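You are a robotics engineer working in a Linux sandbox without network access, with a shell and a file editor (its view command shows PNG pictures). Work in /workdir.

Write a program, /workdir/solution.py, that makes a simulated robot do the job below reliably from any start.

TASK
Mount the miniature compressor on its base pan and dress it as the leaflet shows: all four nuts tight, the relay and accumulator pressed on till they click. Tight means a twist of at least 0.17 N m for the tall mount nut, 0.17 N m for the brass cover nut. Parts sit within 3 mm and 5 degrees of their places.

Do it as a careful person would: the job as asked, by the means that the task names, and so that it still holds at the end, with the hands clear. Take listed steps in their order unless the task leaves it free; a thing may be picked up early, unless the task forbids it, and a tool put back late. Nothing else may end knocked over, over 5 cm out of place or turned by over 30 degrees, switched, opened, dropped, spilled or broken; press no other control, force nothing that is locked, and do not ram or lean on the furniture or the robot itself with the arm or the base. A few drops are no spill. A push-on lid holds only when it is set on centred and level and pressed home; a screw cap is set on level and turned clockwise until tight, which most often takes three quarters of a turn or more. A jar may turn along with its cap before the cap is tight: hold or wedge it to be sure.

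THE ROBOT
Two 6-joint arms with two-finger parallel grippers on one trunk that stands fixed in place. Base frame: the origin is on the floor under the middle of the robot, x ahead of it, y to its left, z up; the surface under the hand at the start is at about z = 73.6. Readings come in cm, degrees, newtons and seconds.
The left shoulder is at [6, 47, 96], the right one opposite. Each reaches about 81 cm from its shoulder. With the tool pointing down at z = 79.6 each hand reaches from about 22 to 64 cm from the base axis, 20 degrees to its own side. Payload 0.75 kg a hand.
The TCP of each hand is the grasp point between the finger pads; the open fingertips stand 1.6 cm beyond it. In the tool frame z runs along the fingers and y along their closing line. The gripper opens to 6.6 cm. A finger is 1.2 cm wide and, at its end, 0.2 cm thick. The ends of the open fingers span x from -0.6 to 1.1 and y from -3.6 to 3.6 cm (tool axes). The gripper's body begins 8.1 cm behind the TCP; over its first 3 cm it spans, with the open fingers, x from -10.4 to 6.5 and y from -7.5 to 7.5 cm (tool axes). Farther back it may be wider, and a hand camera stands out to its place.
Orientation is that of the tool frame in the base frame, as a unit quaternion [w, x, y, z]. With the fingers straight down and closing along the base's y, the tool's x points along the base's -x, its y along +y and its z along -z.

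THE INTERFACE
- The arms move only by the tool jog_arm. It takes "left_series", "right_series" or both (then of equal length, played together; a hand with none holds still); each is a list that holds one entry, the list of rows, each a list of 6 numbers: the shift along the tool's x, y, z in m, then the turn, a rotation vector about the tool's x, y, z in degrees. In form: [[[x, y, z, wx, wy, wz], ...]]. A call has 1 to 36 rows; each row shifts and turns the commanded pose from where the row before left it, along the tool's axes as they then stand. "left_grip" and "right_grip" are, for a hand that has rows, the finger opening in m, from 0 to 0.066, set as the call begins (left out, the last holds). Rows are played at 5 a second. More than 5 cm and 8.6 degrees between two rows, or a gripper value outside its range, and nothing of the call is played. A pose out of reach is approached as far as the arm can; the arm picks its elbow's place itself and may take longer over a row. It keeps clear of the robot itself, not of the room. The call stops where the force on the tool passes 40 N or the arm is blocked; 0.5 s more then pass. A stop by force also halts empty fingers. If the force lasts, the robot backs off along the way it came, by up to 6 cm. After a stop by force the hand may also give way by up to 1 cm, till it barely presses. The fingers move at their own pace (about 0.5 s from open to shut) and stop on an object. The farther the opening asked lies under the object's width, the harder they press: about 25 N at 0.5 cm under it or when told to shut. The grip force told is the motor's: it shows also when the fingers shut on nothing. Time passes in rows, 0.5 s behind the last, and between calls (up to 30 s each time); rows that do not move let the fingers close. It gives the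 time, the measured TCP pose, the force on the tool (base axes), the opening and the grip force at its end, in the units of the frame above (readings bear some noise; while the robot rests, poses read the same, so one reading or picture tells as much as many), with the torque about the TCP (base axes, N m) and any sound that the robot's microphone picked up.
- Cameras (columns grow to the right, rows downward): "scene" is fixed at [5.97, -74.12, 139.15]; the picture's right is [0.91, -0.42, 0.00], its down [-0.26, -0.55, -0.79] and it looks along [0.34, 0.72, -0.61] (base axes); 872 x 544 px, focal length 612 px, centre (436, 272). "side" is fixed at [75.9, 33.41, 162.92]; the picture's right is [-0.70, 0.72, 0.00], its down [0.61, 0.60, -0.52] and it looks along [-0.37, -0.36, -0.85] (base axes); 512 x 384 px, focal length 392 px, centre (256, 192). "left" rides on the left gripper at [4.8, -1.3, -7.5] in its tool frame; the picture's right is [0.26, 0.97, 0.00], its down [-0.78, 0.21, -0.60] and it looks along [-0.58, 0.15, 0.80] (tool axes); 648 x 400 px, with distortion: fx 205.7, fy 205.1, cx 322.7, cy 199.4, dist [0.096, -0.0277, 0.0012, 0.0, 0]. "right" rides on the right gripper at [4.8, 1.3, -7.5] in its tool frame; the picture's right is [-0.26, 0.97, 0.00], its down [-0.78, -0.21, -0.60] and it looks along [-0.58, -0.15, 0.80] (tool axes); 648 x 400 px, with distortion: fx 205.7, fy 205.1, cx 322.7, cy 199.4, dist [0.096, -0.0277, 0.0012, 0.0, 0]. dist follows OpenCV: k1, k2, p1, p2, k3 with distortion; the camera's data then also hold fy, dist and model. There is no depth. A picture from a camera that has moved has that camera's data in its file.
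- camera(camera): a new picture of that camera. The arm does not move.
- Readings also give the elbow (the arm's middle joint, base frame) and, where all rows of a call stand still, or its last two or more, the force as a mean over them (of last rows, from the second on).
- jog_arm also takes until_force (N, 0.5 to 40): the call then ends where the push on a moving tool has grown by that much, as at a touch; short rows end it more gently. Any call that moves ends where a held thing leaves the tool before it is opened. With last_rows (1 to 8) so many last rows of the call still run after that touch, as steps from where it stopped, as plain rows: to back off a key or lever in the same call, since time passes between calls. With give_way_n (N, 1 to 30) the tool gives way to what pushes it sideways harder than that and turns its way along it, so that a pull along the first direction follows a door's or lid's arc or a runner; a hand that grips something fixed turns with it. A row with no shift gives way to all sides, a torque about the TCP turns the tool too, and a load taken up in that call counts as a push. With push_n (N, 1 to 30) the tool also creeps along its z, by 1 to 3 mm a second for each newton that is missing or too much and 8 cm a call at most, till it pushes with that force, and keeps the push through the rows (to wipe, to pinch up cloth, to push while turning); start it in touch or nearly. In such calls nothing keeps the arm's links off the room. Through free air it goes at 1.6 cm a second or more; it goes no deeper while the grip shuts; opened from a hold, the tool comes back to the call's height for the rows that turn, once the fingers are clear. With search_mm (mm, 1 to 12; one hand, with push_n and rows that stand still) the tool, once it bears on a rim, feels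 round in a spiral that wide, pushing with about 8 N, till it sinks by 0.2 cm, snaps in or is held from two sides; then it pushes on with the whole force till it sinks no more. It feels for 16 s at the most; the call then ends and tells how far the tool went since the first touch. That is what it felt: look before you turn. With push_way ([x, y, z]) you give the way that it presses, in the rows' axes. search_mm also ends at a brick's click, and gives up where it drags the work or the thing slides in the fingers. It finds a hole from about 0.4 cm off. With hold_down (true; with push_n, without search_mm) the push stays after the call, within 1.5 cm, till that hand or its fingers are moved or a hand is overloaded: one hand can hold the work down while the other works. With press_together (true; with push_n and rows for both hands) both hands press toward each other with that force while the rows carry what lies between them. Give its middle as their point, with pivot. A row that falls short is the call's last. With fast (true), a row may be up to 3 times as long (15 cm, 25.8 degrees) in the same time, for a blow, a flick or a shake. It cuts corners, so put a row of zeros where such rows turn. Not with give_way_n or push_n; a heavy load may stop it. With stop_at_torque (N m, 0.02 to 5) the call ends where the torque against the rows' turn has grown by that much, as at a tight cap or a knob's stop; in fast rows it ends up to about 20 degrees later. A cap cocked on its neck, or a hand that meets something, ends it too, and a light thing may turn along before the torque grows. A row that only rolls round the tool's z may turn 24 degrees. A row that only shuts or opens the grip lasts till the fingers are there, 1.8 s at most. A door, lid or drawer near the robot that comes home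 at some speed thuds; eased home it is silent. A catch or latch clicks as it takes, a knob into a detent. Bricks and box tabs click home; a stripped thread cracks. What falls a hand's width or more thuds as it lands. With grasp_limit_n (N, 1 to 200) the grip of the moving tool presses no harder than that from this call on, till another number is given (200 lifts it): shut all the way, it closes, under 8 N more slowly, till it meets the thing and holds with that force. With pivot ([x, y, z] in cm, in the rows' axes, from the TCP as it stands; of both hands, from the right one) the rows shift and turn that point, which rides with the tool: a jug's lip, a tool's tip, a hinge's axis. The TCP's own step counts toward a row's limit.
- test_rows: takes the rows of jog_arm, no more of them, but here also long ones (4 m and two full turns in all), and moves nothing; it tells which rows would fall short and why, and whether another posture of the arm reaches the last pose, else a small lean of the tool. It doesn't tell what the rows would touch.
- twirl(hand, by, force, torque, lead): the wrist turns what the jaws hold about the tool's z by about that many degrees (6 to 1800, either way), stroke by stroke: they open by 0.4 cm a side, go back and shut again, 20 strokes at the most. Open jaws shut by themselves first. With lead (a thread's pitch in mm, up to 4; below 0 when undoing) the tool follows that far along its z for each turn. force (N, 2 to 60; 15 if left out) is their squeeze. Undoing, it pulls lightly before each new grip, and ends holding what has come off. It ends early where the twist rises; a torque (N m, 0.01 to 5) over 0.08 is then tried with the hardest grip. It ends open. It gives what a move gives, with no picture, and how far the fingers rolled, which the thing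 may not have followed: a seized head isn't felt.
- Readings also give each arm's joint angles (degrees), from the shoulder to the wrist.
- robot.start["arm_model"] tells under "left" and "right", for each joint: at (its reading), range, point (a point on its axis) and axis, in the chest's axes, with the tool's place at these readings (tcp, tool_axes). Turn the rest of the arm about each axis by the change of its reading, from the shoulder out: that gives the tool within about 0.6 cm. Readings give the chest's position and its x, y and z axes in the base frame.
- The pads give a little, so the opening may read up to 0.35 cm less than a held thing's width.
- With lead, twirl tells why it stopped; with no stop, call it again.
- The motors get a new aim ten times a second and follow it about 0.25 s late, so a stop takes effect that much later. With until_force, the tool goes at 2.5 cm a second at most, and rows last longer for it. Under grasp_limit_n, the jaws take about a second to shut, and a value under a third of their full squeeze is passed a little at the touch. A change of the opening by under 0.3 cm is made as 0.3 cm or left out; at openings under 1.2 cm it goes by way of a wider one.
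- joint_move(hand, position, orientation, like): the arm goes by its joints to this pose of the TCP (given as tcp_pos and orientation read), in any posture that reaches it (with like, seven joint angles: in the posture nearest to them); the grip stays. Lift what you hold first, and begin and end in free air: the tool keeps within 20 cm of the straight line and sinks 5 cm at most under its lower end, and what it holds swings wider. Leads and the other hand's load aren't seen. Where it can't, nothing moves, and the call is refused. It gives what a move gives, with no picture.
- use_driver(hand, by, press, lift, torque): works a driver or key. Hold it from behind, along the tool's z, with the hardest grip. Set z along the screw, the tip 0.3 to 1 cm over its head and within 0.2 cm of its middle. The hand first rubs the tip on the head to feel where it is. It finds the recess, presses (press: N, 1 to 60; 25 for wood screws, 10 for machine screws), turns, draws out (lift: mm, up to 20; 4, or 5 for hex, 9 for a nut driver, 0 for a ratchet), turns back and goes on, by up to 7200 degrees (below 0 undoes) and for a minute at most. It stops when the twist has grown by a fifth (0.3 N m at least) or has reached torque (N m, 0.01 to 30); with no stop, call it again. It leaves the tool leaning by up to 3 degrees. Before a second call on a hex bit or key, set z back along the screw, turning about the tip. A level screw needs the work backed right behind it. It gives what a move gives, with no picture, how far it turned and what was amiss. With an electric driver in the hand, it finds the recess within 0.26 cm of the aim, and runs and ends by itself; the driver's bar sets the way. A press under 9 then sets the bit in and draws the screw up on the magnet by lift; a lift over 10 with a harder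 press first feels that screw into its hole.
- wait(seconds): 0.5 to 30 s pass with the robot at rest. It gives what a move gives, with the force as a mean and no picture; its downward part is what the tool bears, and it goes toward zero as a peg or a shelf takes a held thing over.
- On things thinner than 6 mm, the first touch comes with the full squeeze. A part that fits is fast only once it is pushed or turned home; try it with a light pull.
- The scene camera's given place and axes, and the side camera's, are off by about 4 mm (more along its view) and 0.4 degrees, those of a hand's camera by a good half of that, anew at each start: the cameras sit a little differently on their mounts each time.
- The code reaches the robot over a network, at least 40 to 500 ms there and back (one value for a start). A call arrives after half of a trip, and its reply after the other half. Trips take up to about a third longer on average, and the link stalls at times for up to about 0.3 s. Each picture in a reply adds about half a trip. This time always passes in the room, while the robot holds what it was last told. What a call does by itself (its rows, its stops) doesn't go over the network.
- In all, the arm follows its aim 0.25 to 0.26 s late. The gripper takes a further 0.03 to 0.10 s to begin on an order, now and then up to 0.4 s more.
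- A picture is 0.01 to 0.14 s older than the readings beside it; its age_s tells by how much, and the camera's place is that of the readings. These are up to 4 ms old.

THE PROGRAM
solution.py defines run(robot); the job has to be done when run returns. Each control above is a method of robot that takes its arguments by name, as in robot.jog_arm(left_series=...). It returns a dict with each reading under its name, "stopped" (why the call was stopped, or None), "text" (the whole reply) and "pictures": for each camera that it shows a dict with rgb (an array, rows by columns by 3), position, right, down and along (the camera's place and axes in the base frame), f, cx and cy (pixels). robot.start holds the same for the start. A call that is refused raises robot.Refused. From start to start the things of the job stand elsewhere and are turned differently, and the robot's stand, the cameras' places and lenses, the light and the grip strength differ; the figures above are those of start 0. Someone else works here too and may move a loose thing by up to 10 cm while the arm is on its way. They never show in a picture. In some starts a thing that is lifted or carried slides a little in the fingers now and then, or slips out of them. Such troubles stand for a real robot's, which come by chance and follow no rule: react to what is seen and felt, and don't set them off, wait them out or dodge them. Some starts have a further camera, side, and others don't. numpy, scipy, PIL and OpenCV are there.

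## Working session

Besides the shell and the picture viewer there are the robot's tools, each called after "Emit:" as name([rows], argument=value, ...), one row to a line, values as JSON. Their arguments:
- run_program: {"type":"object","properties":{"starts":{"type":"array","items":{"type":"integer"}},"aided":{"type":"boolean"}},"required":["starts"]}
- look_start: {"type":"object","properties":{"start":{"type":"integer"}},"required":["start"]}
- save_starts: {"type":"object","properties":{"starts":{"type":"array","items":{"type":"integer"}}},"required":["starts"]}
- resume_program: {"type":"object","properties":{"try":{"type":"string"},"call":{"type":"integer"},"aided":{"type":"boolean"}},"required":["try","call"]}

Start 0 reads:
clock: 0.0
left_tcp_pos: [26.69, 11.11, 108.0]
left_orientation: [-0.005, 0.002, 1.0, 0.007]
left_force: [-0.3, -0.7, -0.5]
left_moment: [-0.01, 0.02, 0.0]
left_gripper_width: 6.61
left_grip_force: 0.0
left_joint angles: [60.0, 11.9, 0.0, 70.7, 0.1, 98.4, 59.8]
left_elbow: [11.99, 36.61, 124.1]
right_tcp_pos: [26.96, -10.3, 107.65]
right_orientation: [-0.004, -0.003, 1.0, -0.007]
right_force: [0.3, -0.3, -0.1]
right_moment: [0.01, -0.02, -0.03]
right_gripper_width: 6.61
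right_grip_force: 0.2
right_joint angles: [60.3, 13.5, 0.0, 69.1, 0.0, 98.2, 60.0]
right_elbow: [12.41, -35.9, 123.81]
chest position: [0.02, 0.02, 96.01]
chest axes: [[1.0, 0.0003, 0.0], [-0.0003, 1.0, 0.0], [0.0, 0.0, 1.0]]
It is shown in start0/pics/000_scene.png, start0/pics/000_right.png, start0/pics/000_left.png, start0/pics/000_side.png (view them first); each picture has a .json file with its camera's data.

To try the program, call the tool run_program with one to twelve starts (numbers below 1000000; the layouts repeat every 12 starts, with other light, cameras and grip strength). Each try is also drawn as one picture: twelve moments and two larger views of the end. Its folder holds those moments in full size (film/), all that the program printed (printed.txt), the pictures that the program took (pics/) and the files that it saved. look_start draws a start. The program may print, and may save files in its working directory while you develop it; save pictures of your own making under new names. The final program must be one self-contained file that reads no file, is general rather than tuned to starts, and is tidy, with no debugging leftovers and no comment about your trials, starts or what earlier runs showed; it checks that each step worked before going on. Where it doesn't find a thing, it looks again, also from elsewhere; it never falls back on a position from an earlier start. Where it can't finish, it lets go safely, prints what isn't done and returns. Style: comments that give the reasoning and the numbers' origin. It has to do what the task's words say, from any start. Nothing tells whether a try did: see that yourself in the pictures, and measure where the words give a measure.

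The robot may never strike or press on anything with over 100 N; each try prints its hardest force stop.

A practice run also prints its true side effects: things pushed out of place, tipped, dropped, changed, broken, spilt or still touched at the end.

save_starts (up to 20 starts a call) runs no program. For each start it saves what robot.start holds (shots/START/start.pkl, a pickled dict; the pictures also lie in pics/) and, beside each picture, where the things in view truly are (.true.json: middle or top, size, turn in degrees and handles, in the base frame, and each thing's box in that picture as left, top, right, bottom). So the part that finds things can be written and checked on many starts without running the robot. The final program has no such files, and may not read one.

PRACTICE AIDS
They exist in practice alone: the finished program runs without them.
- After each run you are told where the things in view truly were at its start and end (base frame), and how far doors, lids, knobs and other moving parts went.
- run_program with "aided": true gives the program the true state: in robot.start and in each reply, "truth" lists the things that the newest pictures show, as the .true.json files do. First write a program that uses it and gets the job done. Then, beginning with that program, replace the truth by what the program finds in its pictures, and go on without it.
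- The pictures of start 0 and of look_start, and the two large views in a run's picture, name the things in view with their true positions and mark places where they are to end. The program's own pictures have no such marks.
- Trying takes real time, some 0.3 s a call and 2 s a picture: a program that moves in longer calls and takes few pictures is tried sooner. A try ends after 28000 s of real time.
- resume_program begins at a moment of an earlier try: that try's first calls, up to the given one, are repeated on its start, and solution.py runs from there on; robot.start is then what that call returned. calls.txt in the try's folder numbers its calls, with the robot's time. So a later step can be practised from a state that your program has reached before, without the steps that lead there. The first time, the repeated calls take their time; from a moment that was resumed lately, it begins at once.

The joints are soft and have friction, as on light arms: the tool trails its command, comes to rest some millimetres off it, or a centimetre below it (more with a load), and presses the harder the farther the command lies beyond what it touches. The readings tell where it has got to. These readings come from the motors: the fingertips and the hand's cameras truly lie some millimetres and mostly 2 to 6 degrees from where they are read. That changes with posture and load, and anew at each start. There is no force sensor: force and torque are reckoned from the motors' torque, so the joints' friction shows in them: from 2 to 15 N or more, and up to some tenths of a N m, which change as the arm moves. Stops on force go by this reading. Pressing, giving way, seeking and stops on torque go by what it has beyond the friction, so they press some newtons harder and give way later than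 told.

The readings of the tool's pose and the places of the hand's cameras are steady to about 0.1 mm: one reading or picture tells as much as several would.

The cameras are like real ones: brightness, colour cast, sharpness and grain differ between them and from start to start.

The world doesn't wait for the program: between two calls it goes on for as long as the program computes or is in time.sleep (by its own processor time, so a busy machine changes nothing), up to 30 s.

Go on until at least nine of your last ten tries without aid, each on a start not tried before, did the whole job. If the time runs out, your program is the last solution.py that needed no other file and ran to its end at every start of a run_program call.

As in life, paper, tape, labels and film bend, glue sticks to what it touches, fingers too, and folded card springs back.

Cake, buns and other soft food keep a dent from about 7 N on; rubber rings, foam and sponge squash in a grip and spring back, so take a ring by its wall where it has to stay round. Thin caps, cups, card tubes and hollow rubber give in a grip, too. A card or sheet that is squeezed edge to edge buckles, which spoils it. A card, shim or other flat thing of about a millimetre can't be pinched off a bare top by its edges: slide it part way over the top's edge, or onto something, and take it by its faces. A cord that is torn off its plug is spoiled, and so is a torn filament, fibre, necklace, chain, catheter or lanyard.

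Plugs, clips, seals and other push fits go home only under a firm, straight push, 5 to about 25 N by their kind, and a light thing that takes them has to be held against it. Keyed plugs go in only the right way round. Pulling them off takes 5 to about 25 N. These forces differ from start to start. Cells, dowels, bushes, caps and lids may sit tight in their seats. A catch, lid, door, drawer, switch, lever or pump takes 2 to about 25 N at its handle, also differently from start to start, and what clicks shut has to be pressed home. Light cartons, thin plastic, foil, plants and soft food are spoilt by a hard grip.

```bash
cd /workdir; ls -laR . | head -50; nproc; free -g; python3 -c "import cv2, scipy, numpy; print(cv2.__version__, scipy.__version__, numpy.__version__)"; cat start0/pics/*.json
```

```text
.:
total 16
drwxr-xr-x  4 agent agent 4096 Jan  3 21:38 .
drwxr-xr-x 22 root  root  4096 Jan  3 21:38 ..
drwxr-xr-x  2 agent agent 4096 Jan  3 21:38 pics
drwxr-xr-x  3 agent agent 4096 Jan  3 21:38 start0

./pics:
total 8
drwxr-xr-x 2 agent agent 4096 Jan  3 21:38 .
drwxr-xr-x 4 agent agent 4096 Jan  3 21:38 ..

./start0:
total 12
drwxr-xr-x 3 agent agent 4096 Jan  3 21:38 .
drwxr-xr-x 4 agent agent 4096 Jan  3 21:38 ..
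drwxr-xr-x 2 agent agent 4096 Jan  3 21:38 pics

./start0/pics:
total 1716
drwxr-xr-x 2 agent agent   4096 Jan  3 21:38 .
drwxr-xr-x 3 agent agent   4096 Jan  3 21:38 ..
-rw-r--r-- 1 agent agent    264 Jan  1  1970 000_left.json
-rw-r--r-- 1 agent agent 342364 Jan  1  1970 000_left.png
-rw-r--r-- 1 agent agent    270 Jan  1  1970 000_right.json
-rw-r--r-- 1 agent agent 355780 Jan  1  1970 000_right.png
-rw-r--r-- 1 agent agent    195 Jan  1  1970 000_scene.json
-rw-r--r-- 1 agent agent 691085 Jan  1  1970 000_scene.png
-rw-r--r-- 1 agent agent    195 Jan  1  1970 000_side.json
-rw-r--r-- 1 agent agent 336292 Jan  1  1970 000_side.png
2
               total        used        free      shared  buff/cache   available
Mem:               3           0           3           0           0           3
Swap:              0           0           0
4.12.0 1.16.1 2.3.5
{"position": [22.0, 9.83, 115.59], "right": [-0.253, 0.9673, 0.0159], "down": [0.7827, 0.195, 0.5911], "along": [0.5687, 0.162, -0.8065], "f": 205.7, "cx": 322.7, "cy": 199.4, "fy": 205.1, "dist": [0.096, -0.0277, 0.0012, 0.0, 0], "model": "radial", "age_s": 0.02}{"position": [22.28, -8.94, 115.2], "right": [0.2517, 0.9677, -0.0155], "down": [0.7808, -0.1936, 0.594], "along": [0.5718, -0.1616, -0.8044], "f": 205.7, "cx": 322.7, "cy": 199.4, "fy": 205.1, "dist": [0.096, -0.0277, 0.0012, 0.0, 0], "model": "radial", "age_s": 0.017}{"position": [5.97, -74.12, 139.15], "right": [0.9056, -0.4242, 0.0], "down": [-0.2591, -0.5531, -0.7918], "along": [0.3359, 0.717, -0.6108], "f": 611.9, "cx": 436.0, "cy": 272.0, "age_s": 0.046}{"position": [75.9, 33.41, 162.92], "right": [-0.6976, 0.7165, 0.0], "down": [0.6115, 0.5954, -0.5212], "along": [-0.3734, -0.3636, -0.8534], "f": 392.5, "cx": 256.0, "cy": 192.0, "age_s": 0.052}
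```

View /workdir/start0/pics/000_scene.png

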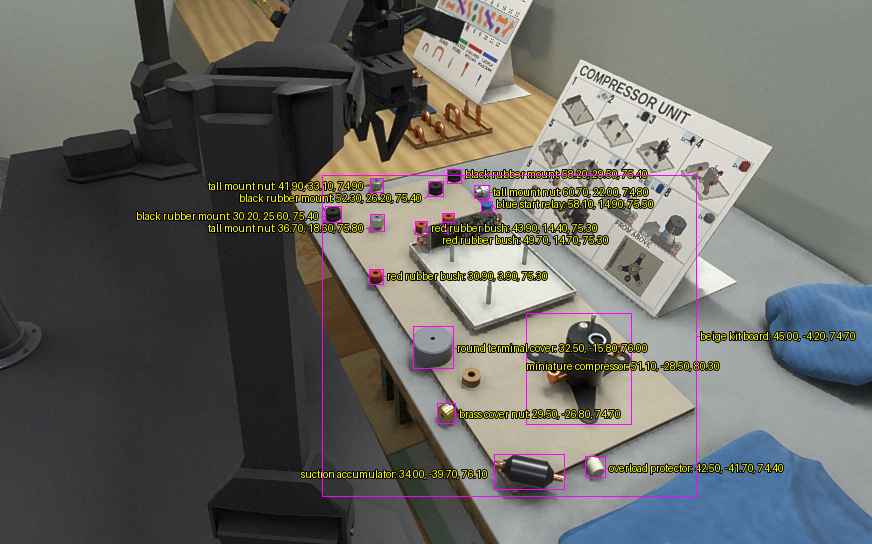

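View /workdir/start0/pics/000_right.png

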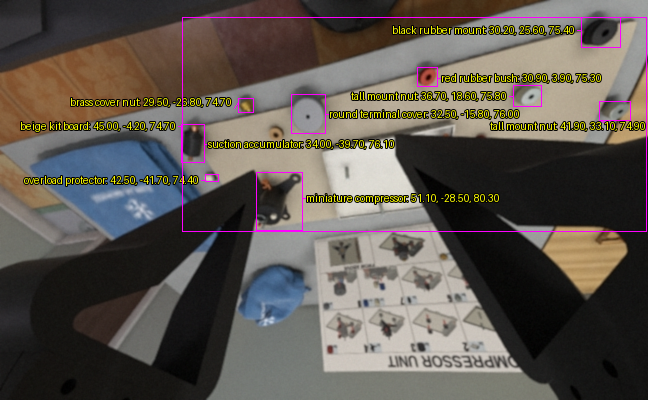

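View /workdir/start0/pics/000_left.png

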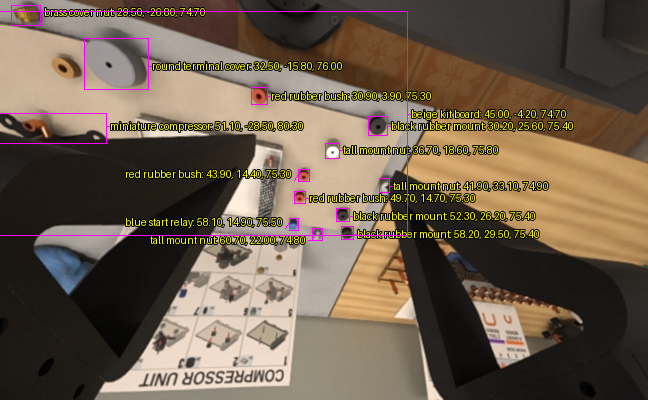

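View /workdir/start0/pics/000_side.png

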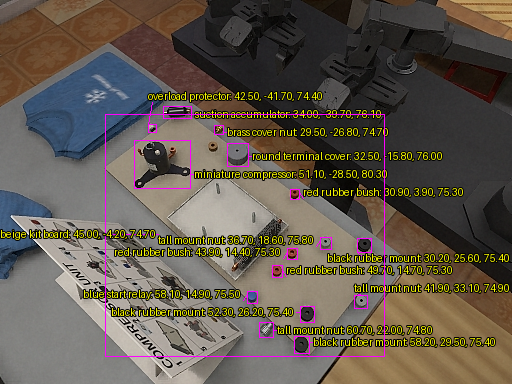

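Emit:
save_starts(starts=[0,1,2,3,4,5,6,7,8,9,10,11,12,13,14,15,16,17,18,19])

```text
shots/0: start.pkl, pics/000_scene.true.json, pics/000_right.true.json, pics/000_left.true.json, pics/000_side.true.json
shots/1: start.pkl, pics/000_scene.true.json, pics/000_right.true.json, pics/000_left.true.json, pics/000_side.true.json
shots/2: start.pkl, pics/000_scene.true.json, pics/000_right.true.json, pics/000_left.true.json, pics/000_side.true.json
shots/3: start.pkl, pics/000_scene.true.json, pics/000_right.true.json, pics/000_left.true.json, pics/000_side.true.json
shots/4: start.pkl, pics/000_scene.true.json, pics/000_right.true.json, pics/000_left.true.json, pics/000_side.true.json
shots/5: start.pkl, pics/000_scene.true.json, pics/000_right.true.json, pics/000_left.true.json, pics/000_side.true.json
shots/6: start.pkl, pics/000_scene.true.json, pics/000_right.true.json, pics/000_left.true.json, pics/000_side.true.json
shots/7: start.pkl, pics/000_scene.true.json, pics/000_right.true.json, pics/000_left.true.json, pics/000_side.true.json
shots/8: start.pkl, pics/000_scene.true.json, pics/000_right.true.json, pics/000_left.true.json, pics/000_side.true.json
shots/9: start.pkl, pics/000_scene.true.json, pics/000_right.true.json, pics/000_left.true.json, pics/000_side.true.json
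shots/10: start.pkl, pics/000_scene.true.json, pics/000_right.true.json, pics/000_left.true.json, pics/000_side.true.json
shots/11: start.pkl, pics/000_scene.true.json, pics/000_right.true.json, pics/000_left.true.json, pics/000_side.true.json
shots/12: start.pkl, pics/000_scene.true.json, pics/000_right.true.json, pics/000_left.true.json, pics/000_side.true.json
shots/13: start.pkl, pics/000_scene.true.json, pics/000_right.true.json, pics/000_left.true.json, pics/000_side.true.json
shots/14: start.pkl, pics/000_scene.true.json, pics/000_right.true.json, pics/000_left.true.json, pics/000_side.true.json
shots/15: start.pkl, pics/000_scene.true.json, pics/000_right.true.json, pics/000_left.true.json, pics/000_side.true.json
shots/16: start.pkl, pics/000_scene.true.json, pics/000_right.true.json, pics/000_left.true.json, pics/000_side.true.json
shots/17: start.pkl, pics/000_scene.true.json, pics/000_right.true.json, pics/000_left.true.json, pics/000_side.true.json
shots/18: start.pkl, pics/000_scene.true.json, pics/000_right.true.json, pics/000_left.true.json, pics/000_side.true.json
shots/19: start.pkl, pics/000_scene.true.json, pics/000_right.true.json, pics/000_left.true.json, pics/000_side.true.json
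```

```bash
cd /workdir; ls -R shots | head -40; cat shots/0/pics/*scene.true.json | python3 -m json.tool | head -400
```

```text
shots:
0
1
10
11
12
13
14
15
16
17
18
19
2
3
4
5
6
7
8
9

shots/0:
pics
start.pkl

shots/0/pics:
000_left.json
000_left.png
000_left.true.json
000_right.json
000_right.png
000_right.true.json
000_scene.json
000_scene.png
000_scene.true.json
000_side.json
000_side.png
000_side.true.json

{
    "time_s": 0.0,
    "things": [
        {
            "name": "miniature compressor",
            "centre": [
                51.1,
                -28.5,
                80.3
            ],
            "size": [
                15.2,
                14.6,
                11.6
            ],
            "yaw": -88.0,
            "tilt": 0,
            "foot_top_z": [
                74.5,
                86.1
            ],
            "handles": [
                [
                    49.8,
                    -28.6,
                    80.0
                ]
            ],
            "box": [
                526,
                313,
                631,
                424
            ]
        },
        {
            "name": "black rubber mount",
            "centre": [
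                30.2,
                25.6,
                75.4
            ],
            "size": [
                3.0,
                3.0,
                1.8
            ],
            "yaw": -34.0,
            "tilt": 0,
            "foot_top_z": [
                74.5,
                76.3
            ],
            "box": [
                325,
                206,
                341,
                222
            ]
        },
        {
            "name": "red rubber bush",
            "centre": [
                43.9,
                14.4,
                75.3
            ],
            "size": [
                2.3,
                2.3,
                1.6
            ],
            "yaw": 11.0,
            "tilt": 0,
            "foot_top_z": [
                74.5,
                76.1
            ],
            "box": [
                415,
                221,
                427,
                234
            ]
        },
        {
            "name": "black rubber mount",
            "centre": [
                58.2,
                29.5,
                75.4
            ],
            "size": [
                3.0,
                3.0,
                1.8
            ],
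            "yaw": -3.0,
            "tilt": 0,
            "foot_top_z": [
                74.5,
                76.3
            ],
            "box": [
                447,
                169,
                461,
                183
            ]
        },
        {
            "name": "red rubber bush",
            "centre": [
                49.7,
                14.7,
                75.3
            ],
            "size": [
                2.3,
                2.3,
                1.6
            ],
            "yaw": 34.0,
            "tilt": 0,
            "foot_top_z": [
                74.5,
                76.1
            ],
            "box": [
                442,
                213,
                454,
                222
            ]
        },
        {
            "name": "black rubber mount",
            "centre": [
                52.3,
                26.2,
                75.4
            ],
            "size": [
                3.0,
                3.0,
                1.8
            ],
            "yaw": -98.0,
            "tilt": 0,
            "foot_top_z": [
                74.5,
                76.3
            ],
            "box": [
                428,
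                181,
                443,
                196
            ]
        },
        {
            "name": "red rubber bush",
            "centre": [
                30.9,
                3.9,
                75.3
            ],
            "size": [
                2.3,
                2.3,
                1.6
            ],
            "yaw": -71.0,
            "tilt": 0,
            "foot_top_z": [
                74.5,
                76.1
            ],
            "box": [
                369,
                269,
                383,
                284
            ]
        },
        {
            "name": "overload protector",
            "centre": [
                42.5,
                -41.7,
                74.4
            ],
            "size": [
                1.7,
                1.7,
                2.0
            ],
            "yaw": -10.0,
            "tilt": 90,
            "foot_top_z": [
                73.2,
                75.6
            ],
            "box": [
                585,
                456,
                605,
                477
            ]
        },
        {
            "name": "round terminal cover",
            "centre": [
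                32.5,
                -15.8,
                76.0
            ],
            "size": [
                5.8,
                5.8,
                3.0
            ],
            "yaw": -72.0,
            "tilt": 0,
            "foot_top_z": [
                74.5,
                77.5
            ],
            "box": [
                413,
                326,
                453,
                368
            ]
        },
        {
            "name": "tall mount nut",
            "centre": [
                36.7,
                18.6,
                75.8
            ],
            "size": [
                2.5,
                2.5,
                2.6
            ],
            "yaw": -179.0,
            "tilt": 0,
            "foot_top_z": [
                74.5,
                77.1
            ],
            "box": [
                370,
                214,
                384,
                231
            ]
        },
        {
            "name": "tall mount nut",
            "centre": [
                41.9,
                33.1,
                74.9
            ],
            "size": [
                2.5,
                2.5,
                2.6
            ],
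            "yaw": 16.0,
            "tilt": 0,
            "foot_top_z": [
                73.6,
                76.2
            ],
            "box": [
                370,
                178,
                383,
                192
            ]
        },
        {
            "name": "tall mount nut",
            "centre": [
                60.7,
                22.0,
                74.8
            ],
            "size": [
                2.5,
                2.5,
                2.6
            ],
            "yaw": -89.0,
            "tilt": 90,
            "foot_top_z": [
                73.0,
                76.6
            ],
            "box": [
                474,
                185,
                489,
                198
            ]
        },
        {
            "name": "suction accumulator",
            "centre": [
                34.0,
                -39.7,
                76.1
            ],
            "size": [
                3.2,
                3.2,
                8.2
            ],
            "yaw": 59.0,
            "tilt": 90,
            "foot_top_z": [
                74.5,
                77.7
            ],
            "box": [
                494,
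                454,
                564,
                489
            ]
        },
        {
            "name": "blue start relay",
            "centre": [
                58.1,
                14.9,
                75.5
            ],
            "size": [
                2.1,
                2.1,
                2.1
            ],
            "yaw": -127.0,
            "tilt": 0,
            "foot_top_z": [
                74.5,
                76.6
            ],
            "box": [
                481,
                201,
                492,
                212
            ]
        },
        {
            "name": "brass cover nut",
            "centre": [
                29.5,
                -26.8,
                74.7
            ],
            "size": [
                2.4,
                2.4,
                1.6
            ],
            "yaw": 106.0,
            "tilt": 90,
            "foot_top_z": [
                73.3,
                76.2
            ],
            "box": [
                437,
                403,
                455,
                423
            ]
        },
        {
            "name": "beige kit board",
            "centre": [
                45.0,
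                -4.2,
                74.7
            ],
            "size": [
                72.0,
                29.0,
                2.3
            ],
            "yaw": -88.0,
            "tilt": 0,
            "foot_top_z": [
```

```bash
cd /workdir; cat > showtrue.py <<'E'
import json,sys,glob
for s in sys.argv[1:]:
    seen={}
    for f in sorted(glob.glob(f'shots/{s}/pics/*.true.json')):
        d=json.load(open(f))
        for k in d:
            if k not in('time_s','things'): print(k,d[k])
        for t in d['things']:
            t=dict(t); t.pop('box',None)
            seen[(t['name'],tuple(t.get('centre',t.get('top',[]))))]=t
    print('== start',s)
    for k in sorted(seen): 
        t=seen[k]; print('  ',t.pop('name'),*[f'{a}={b}' for a,b in t.items()])
E
python3 showtrue.py 0 1 2 3; python3 -c "
import pickle
d=pickle.load(open('shots/0/start.pkl','rb'))
for k,v in d.items():
    if k=='pictures':
        for c,p in v.items(): print(c,{a:(b if a!='rgb' else b.shape) for a,b in p.items()})
    else: print(k,':',v)
"
```

```text
== start 0
   beige kit board centre=[45.0, -4.2, 74.7] size=[72.0, 29.0, 2.3] yaw=-88.0 tilt=0 foot_top_z=[73.6, 75.9]
   black rubber mount centre=[30.2, 25.6, 75.4] size=[3.0, 3.0, 1.8] yaw=-34.0 tilt=0 foot_top_z=[74.5, 76.3]
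   black rubber mount centre=[52.3, 26.2, 75.4] size=[3.0, 3.0, 1.8] yaw=-98.0 tilt=0 foot_top_z=[74.5, 76.3]
   black rubber mount centre=[58.2, 29.5, 75.4] size=[3.0, 3.0, 1.8] yaw=-3.0 tilt=0 foot_top_z=[74.5, 76.3]
   blue start relay centre=[58.1, 14.9, 75.5] size=[2.1, 2.1, 2.1] yaw=-127.0 tilt=0 foot_top_z=[74.5, 76.6]
   brass cover nut centre=[29.5, -26.8, 74.7] size=[2.4, 2.4, 1.6] yaw=106.0 tilt=90 foot_top_z=[73.3, 76.2]
   miniature compressor centre=[51.1, -28.5, 80.3] size=[15.2, 14.6, 11.6] yaw=-88.0 tilt=0 foot_top_z=[74.5, 86.1] handles=[[49.8, -28.6, 80.0]]
   overload protector centre=[42.5, -41.7, 74.4] size=[1.7, 1.7, 2.0] yaw=-10.0 tilt=90 foot_top_z=[73.2, 75.6]
   red rubber bush centre=[30.9, 3.9, 75.3] size=[2.3, 2.3, 1.6] yaw=-71.0 tilt=0 foot_top_z=[74.5, 76.1]
   red rubber bush centre=[43.9, 14.4, 75.3] size=[2.3, 2.3, 1.6] yaw=11.0 tilt=0 foot_top_z=[74.5, 76.1]
   red rubber bush centre=[49.7, 14.7, 75.3] size=[2.3, 2.3, 1.6] yaw=34.0 tilt=0 foot_top_z=[74.5, 76.1]
   round terminal cover centre=[32.5, -15.8, 76.0] size=[5.8, 5.8, 3.0] yaw=-72.0 tilt=0 foot_top_z=[74.5, 77.5]
   suction accumulator centre=[34.0, -39.7, 76.1] size=[3.2, 3.2, 8.2] yaw=59.0 tilt=90 foot_top_z=[74.5, 77.7]
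   tall mount nut centre=[36.7, 18.6, 75.8] size=[2.5, 2.5, 2.6] yaw=-179.0 tilt=0 foot_top_z=[74.5, 77.1]
   tall mount nut centre=[41.9, 33.1, 74.9] size=[2.5, 2.5, 2.6] yaw=16.0 tilt=0 foot_top_z=[73.6, 76.2]
   tall mount nut centre=[60.7, 22.0, 74.8] size=[2.5, 2.5, 2.6] yaw=-89.0 tilt=90 foot_top_z=[73.0, 76.6]
== start 1
   beige kit board centre=[56.7, -1.5, 75.1] size=[72.0, 29.0, 2.3] yaw=-79.0 tilt=0 foot_top_z=[74.0, 76.3]
   black rubber mount centre=[56.8, 25.2, 75.8] size=[3.0, 3.0, 1.8] yaw=-173.0 tilt=0 foot_top_z=[74.9, 76.7]
   black rubber mount centre=[57.5, 16.5, 75.8] size=[3.0, 3.0, 1.8] yaw=96.0 tilt=0 foot_top_z=[74.9, 76.7]
   black rubber mount centre=[63.8, 18.4, 75.8] size=[3.0, 3.0, 1.8] yaw=-166.0 tilt=0 foot_top_z=[74.9, 76.7]
   blue start relay centre=[36.8, 16.2, 75.0] size=[2.1, 2.1, 2.1] yaw=117.0 tilt=91 foot_top_z=[73.7, 76.4]
   brass cover nut centre=[41.8, -15.6, 74.8] size=[2.4, 2.4, 1.6] yaw=-165.0 tilt=0 foot_top_z=[74.0, 75.6]
   miniature compressor centre=[66.5, -24.5, 80.7] size=[15.2, 14.6, 11.6] yaw=-79.0 tilt=0 foot_top_z=[74.9, 86.5] handles=[[65.2, -24.8, 80.4]]
   overload protector centre=[43.1, -25.0, 75.0] size=[1.7, 1.7, 2.0] yaw=82.0 tilt=0 foot_top_z=[74.0, 76.0]
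   red rubber bush centre=[39.7, 26.7, 75.7] size=[2.3, 2.3, 1.6] yaw=148.0 tilt=0 foot_top_z=[74.9, 76.5]
   red rubber bush centre=[48.1, 33.0, 75.7] size=[2.3, 2.3, 1.6] yaw=-131.0 tilt=0 foot_top_z=[74.9, 76.5]
   red rubber bush centre=[65.3, 24.5, 75.7] size=[2.3, 2.3, 1.6] yaw=41.0 tilt=0 foot_top_z=[74.9, 76.5]
   round terminal cover centre=[50.4, -35.8, 76.4] size=[5.8, 5.8, 3.0] yaw=159.0 tilt=0 foot_top_z=[74.9, 77.9]
   suction accumulator centre=[44.8, -7.0, 76.5] size=[3.2, 3.2, 8.2] yaw=0.0 tilt=90 foot_top_z=[74.9, 78.1]
   tall mount nut centre=[49.4, 20.8, 76.2] size=[2.5, 2.5, 2.6] yaw=90.0 tilt=0 foot_top_z=[74.9, 77.5]
   tall mount nut centre=[53.4, 35.7, 75.3] size=[2.5, 2.5, 2.6] yaw=-14.0 tilt=0 foot_top_z=[74.0, 76.6]
   tall mount nut centre=[64.1, 32.9, 76.2] size=[2.5, 2.5, 2.6] yaw=-28.0 tilt=0 foot_top_z=[74.9, 77.5]
== start 2
   beige kit board centre=[54.1, -8.1, 74.3] size=[72.0, 29.0, 2.3] yaw=-83.0 tilt=0 foot_top_z=[73.2, 75.5]
   black rubber mount centre=[36.3, 8.9, 74.6] size=[3.0, 3.0, 1.8] yaw=174.0 tilt=22 foot_top_z=[73.1, 76.1]
   black rubber mount centre=[47.7, 12.0, 75.0] size=[3.0, 3.0, 1.8] yaw=124.0 tilt=0 foot_top_z=[74.1, 75.9]
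   black rubber mount centre=[58.8, 18.5, 75.0] size=[3.0, 3.0, 1.8] yaw=-67.0 tilt=0 foot_top_z=[74.1, 75.9]
   blue start relay centre=[45.0, 32.9, 74.2] size=[2.1, 2.1, 2.1] yaw=-18.0 tilt=180 foot_top_z=[73.2, 75.3]
   brass cover nut centre=[45.6, -19.9, 74.9] size=[2.4, 2.4, 1.6] yaw=38.0 tilt=0 foot_top_z=[74.1, 75.7]
   miniature compressor centre=[60.1, -33.5, 79.9] size=[15.2, 14.6, 11.6] yaw=107.0 tilt=0 foot_top_z=[74.1, 85.7] handles=[[61.4, -33.1, 79.6]]
   overload protector centre=[38.9, -32.0, 74.2] size=[1.7, 1.7, 2.0] yaw=-85.0 tilt=0 foot_top_z=[73.2, 75.2]
   red rubber bush centre=[36.6, 25.6, 74.9] size=[2.3, 2.3, 1.6] yaw=-62.0 tilt=0 foot_top_z=[74.1, 75.7]
   red rubber bush centre=[43.4, 9.2, 74.9] size=[2.3, 2.3, 1.6] yaw=20.0 tilt=0 foot_top_z=[74.1, 75.7]
   red rubber bush centre=[50.3, 20.4, 74.9] size=[2.3, 2.3, 1.6] yaw=87.0 tilt=0 foot_top_z=[74.1, 75.7]
   round terminal cover centre=[47.5, -37.5, 75.6] size=[5.8, 5.8, 3.0] yaw=97.0 tilt=0 foot_top_z=[74.1, 77.1]
   suction accumulator centre=[45.0, -31.4, 75.7] size=[3.2, 3.2, 8.2] yaw=88.0 tilt=90 foot_top_z=[74.1, 77.3]
   tall mount nut centre=[52.7, 12.2, 75.4] size=[2.5, 2.5, 2.6] yaw=-56.0 tilt=0 foot_top_z=[74.1, 76.7]
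   tall mount nut centre=[59.7, 10.8, 75.4] size=[2.5, 2.5, 2.6] yaw=105.0 tilt=0 foot_top_z=[74.1, 76.7]
   tall mount nut centre=[65.1, 30.6, 74.5] size=[2.5, 2.5, 2.6] yaw=3.0 tilt=0 foot_top_z=[73.2, 75.8]
== start 3
   beige kit board centre=[52.7, -8.3, 74.2] size=[72.0, 29.0, 2.3] yaw=-84.0 tilt=0 foot_top_z=[73.0, 75.3]
   black rubber mount centre=[39.2, 6.7, 74.8] size=[3.0, 3.0, 1.8] yaw=12.0 tilt=0 foot_top_z=[73.9, 75.7]
   black rubber mount centre=[50.5, 23.6, 74.8] size=[3.0, 3.0, 1.8] yaw=-147.0 tilt=0 foot_top_z=[73.9, 75.7]
   black rubber mount centre=[64.3, 28.8, 74.4] size=[3.0, 3.0, 1.8] yaw=26.0 tilt=22 foot_top_z=[72.9, 76.0]
   blue start relay centre=[33.1, 23.1, 74.1] size=[2.1, 2.1, 2.1] yaw=-38.0 tilt=0 foot_top_z=[73.0, 75.1]
   brass cover nut centre=[38.1, -29.0, 73.8] size=[2.4, 2.4, 1.6] yaw=-77.0 tilt=0 foot_top_z=[73.0, 74.6]
   miniature compressor centre=[69.2, -36.8, 79.8] size=[15.2, 14.6, 11.6] yaw=-81.0 tilt=0 foot_top_z=[73.9, 85.6] handles=[[67.9, -37.0, 79.4]]
   overload protector centre=[55.9, -43.2, 74.9] size=[1.7, 1.7, 2.0] yaw=159.0 tilt=0 foot_top_z=[73.9, 75.9]
   red rubber bush centre=[50.0, 15.8, 74.7] size=[2.3, 2.3, 1.6] yaw=-161.0 tilt=0 foot_top_z=[73.9, 75.5]
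   red rubber bush centre=[56.4, 29.8, 74.2] size=[2.3, 2.3, 1.6] yaw=6.0 tilt=90 foot_top_z=[72.5, 75.8]
   red rubber bush centre=[64.9, 20.8, 74.3] size=[2.3, 2.3, 1.6] yaw=-120.0 tilt=31 foot_top_z=[72.8, 75.8]
   round terminal cover centre=[38.6, -22.2, 75.2] size=[5.8, 5.8, 3.0] yaw=119.0 tilt=14 foot_top_z=[72.8, 77.6]
   suction accumulator centre=[42.7, -50.6, 74.6] size=[3.2, 3.2, 8.2] yaw=-86.0 tilt=90 foot_top_z=[72.7, 76.5]
   tall mount nut centre=[36.3, 11.6, 75.2] size=[2.5, 2.5, 2.6] yaw=79.0 tilt=0 foot_top_z=[73.9, 76.5]
   tall mount nut centre=[38.5, 25.8, 75.2] size=[2.5, 2.5, 2.6] yaw=-38.0 tilt=0 foot_top_z=[73.9, 76.5]
   tall mount nut centre=[43.2, 14.0, 75.2] size=[2.5, 2.5, 2.6] yaw=173.0 tilt=0 foot_top_z=[73.9, 76.5]
stopped : None
text : clock: 0.0
left_tcp_pos: [26.69, 11.11, 108.0]
left_orientation: [-0.005, 0.002, 1.0, 0.007]
left_force: [-0.3, -0.7, -0.5]
left_moment: [-0.01, 0.02, 0.0]
left_gripper_width: 6.61
left_grip_force: 0.0
left_joint angles: [60.0, 11.9, 0.0, 70.7, 0.1, 98.4, 59.8]
left_elbow: [11.99, 36.61, 124.1]
right_tcp_pos: [26.96, -10.3, 107.65]
right_orientation: [-0.004, -0.003, 1.0, -0.007]
right_force: [0.3, -0.3, -0.1]
right_moment: [0.01, -0.02, -0.03]
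right_gripper_width: 6.61
right_grip_force: 0.2
right_joint angles: [60.3, 13.5, 0.0, 69.1, 0.0, 98.2, 60.0]
right_elbow: [12.41, -35.9, 123.81]
chest position: [0.02, 0.02, 96.01]
chest axes: [[1.0, 0.0003, 0.0], [-0.0003, 1.0, 0.0], [0.0, 0.0, 1.0]]
clock : 0.0
left_tcp_pos : [26.69, 11.11, 108.0]
left_orientation : [-0.005, 0.002, 1.0, 0.007]
left_force : [-0.3, -0.7, -0.5]
left_moment : [-0.01, 0.02, 0.0]
left_gripper_width : 6.61
left_grip_force : 0.0
left_joint angles : [60.0, 11.9, 0.0, 70.7, 0.1, 98.4, 59.8]
left_elbow : [11.99, 36.61, 124.1]
right_tcp_pos : [26.96, -10.3, 107.65]
right_orientation : [-0.004, -0.003, 1.0, -0.007]
right_force : [0.3, -0.3, -0.1]
right_moment : [0.01, -0.02, -0.03]
right_gripper_width : 6.61
right_grip_force : 0.2
right_joint angles : [60.3, 13.5, 0.0, 69.1, 0.0, 98.2, 60.0]
right_elbow : [12.41, -35.9, 123.81]
chest position : [0.02, 0.02, 96.01]
chest axes : [[1.0, 0.0003, 0.0], [-0.0003, 1.0, 0.0], [0.0, 0.0, 1.0]]
scene {'position': array([  5.97, -74.12, 139.15]), 'right': array([ 0.9056, -0.4242,  0.    ]), 'down': array([-0.2591, -0.5531, -0.7918]), 'along': array([ 0.3359,  0.717 , -0.6108]), 'f': 611.9, 'cx': 436.0, 'cy': 272.0, 'age_s': 0.046, 'rgb': (544, 872, 3)}
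right {'position': array([ 22.28,  -8.94, 115.2 ]), 'right': array([ 0.2517,  0.9677, -0.0155]), 'down': array([ 0.7808, -0.1936,  0.594 ]), 'along': array([ 0.5718, -0.1616, -0.8044]), 'f': 205.7, 'cx': 322.7, 'cy': 199.4, 'fy': 205.1, 'dist': array([ 0.096 , -0.0277,  0.0012,  0.    ,  0.    ]), 'model': 'radial', 'age_s': 0.017, 'rgb': (400, 648, 3)}
left {'position': array([ 22.  ,   9.83, 115.59]), 'right': array([-0.253 ,  0.9673,  0.0159]), 'down': array([0.7827, 0.195 , 0.5911]), 'along': array([ 0.5687,  0.162 , -0.8065]), 'f': 205.7, 'cx': 322.7, 'cy': 199.4, 'fy': 205.1, 'dist': array([ 0.096 , -0.0277,  0.0012,  0.    ,  0.    ]), 'model': 'radial', 'age_s': 0.02, 'rgb': (400, 648, 3)}
side {'position': array([ 75.9 ,  33.41, 162.92]), 'right': array([-0.6976,  0.7165,  0.    ]), 'down': array([ 0.6115,  0.5954, -0.5212]), 'along': array([-0.3734, -0.3636, -0.8534]), 'f': 392.5, 'cx': 256.0, 'cy': 192.0, 'age_s': 0.052, 'rgb': (384, 512, 3)}
arm_model : {'left': {'at': [60.02, 11.92, 0.01, 70.71, 0.11, 98.39, 59.81], 'range': [[-175.0, 175.0], [-104.0, 70.0], [0.0, 0.0], [2.0, 178.0], [-175.0, 175.0], [-105.0, 126.0], [-175.0, 175.0]], 'point': [[6.0, 47.0, -4.8], [6.0, 47.0, 0.0], [6.0, 47.0, 0.0], [12.01, 36.58, 28.12], [21.92, 19.4, 30.69], [26.87, 10.81, 31.97], [26.76, 10.97, 21.5]], 'axis': [[0.0, 0.0, -1.0], [0.8662, 0.4997, 0.0], [0.0, 0.0, 0.0], [0.8662, 0.4997, 0.0], [-0.4955, 0.8591, -0.1282], [0.8663, 0.4994, -0.0019], [0.0106, -0.0146, 0.9998]], 'slides': [False, False, False, False, False, False, False], 'tcp': [26.67, 11.1, 12.0], 'tool_axes': [[-0.9999, 0.0031, 0.0098], [0.0032, 0.9999, 0.0146], [-0.0098, 0.0146, -0.9998]]}, 'right': {'at': [60.28, 13.51, 0.0, 69.14, -0.02, 98.21, 59.99], 'range': [[-175.0, 175.0], [-104.0, 70.0], [0.0, 0.0],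 [2.0, 178.0], [-175.0, 175.0], [-105.0, 126.0], [-175.0, 175.0]], 'point': [[6.0, -47.0, -4.81], [6.0, -47.0, 0.0], [6.0, -47.0, 0.0], [12.34, -35.89, 27.78], [22.18, -18.66, 30.34], [27.09, -10.05, 31.62], [27.02, -10.18, 21.15]], 'axis': [[0.0, 0.0, 1.0], [-0.8685, 0.4957, 0.0], [0.0, 0.0, 0.0], [-0.8685, 0.4957, 0.0], [0.4916, 0.8613, 0.128], [-0.8685, 0.4958, -0.0003], [-0.0071, -0.0132, -0.9999]], 'slides': [False, False, False, False, False, False, False], 'tcp': [26.96, -10.31, 11.65], 'tool_axes': [[-1.0, -0.0042, 0.0064], [-0.0043, 0.9999, -0.0131], [-0.0063, -0.0132, -0.9999]]}}
```

```bash
cd /workdir; mkdir -p v; python3 -c "
import cv2,numpy as np
im=cv2.imread('shots/0/pics/000_scene.png')
c=im[50:330,510:790]
cv2.imwrite('v/leaf0.png',cv2.resize(c,None,fx=4.5,fy=4.5,interpolation=cv2.INTER_CUBIC))
c=im[150:510,300:720]
cv2.imwrite('v/board0.png',cv2.resize(c,None,fx=3.5,fy=3.5,interpolation=cv2.INTER_CUBIC))
"; pip list 2>/dev/null; which gcc g++ cc
```

```text
which: no gcc in (/usr/local/sbin:/usr/local/bin:/usr/sbin:/usr/bin:/sbin:/bin)
which: no g++ in (/usr/local/sbin:/usr/local/bin:/usr/sbin:/usr/bin:/sbin:/bin)
which: no cc in (/usr/local/sbin:/usr/local/bin:/usr/sbin:/usr/bin:/sbin:/bin)
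```

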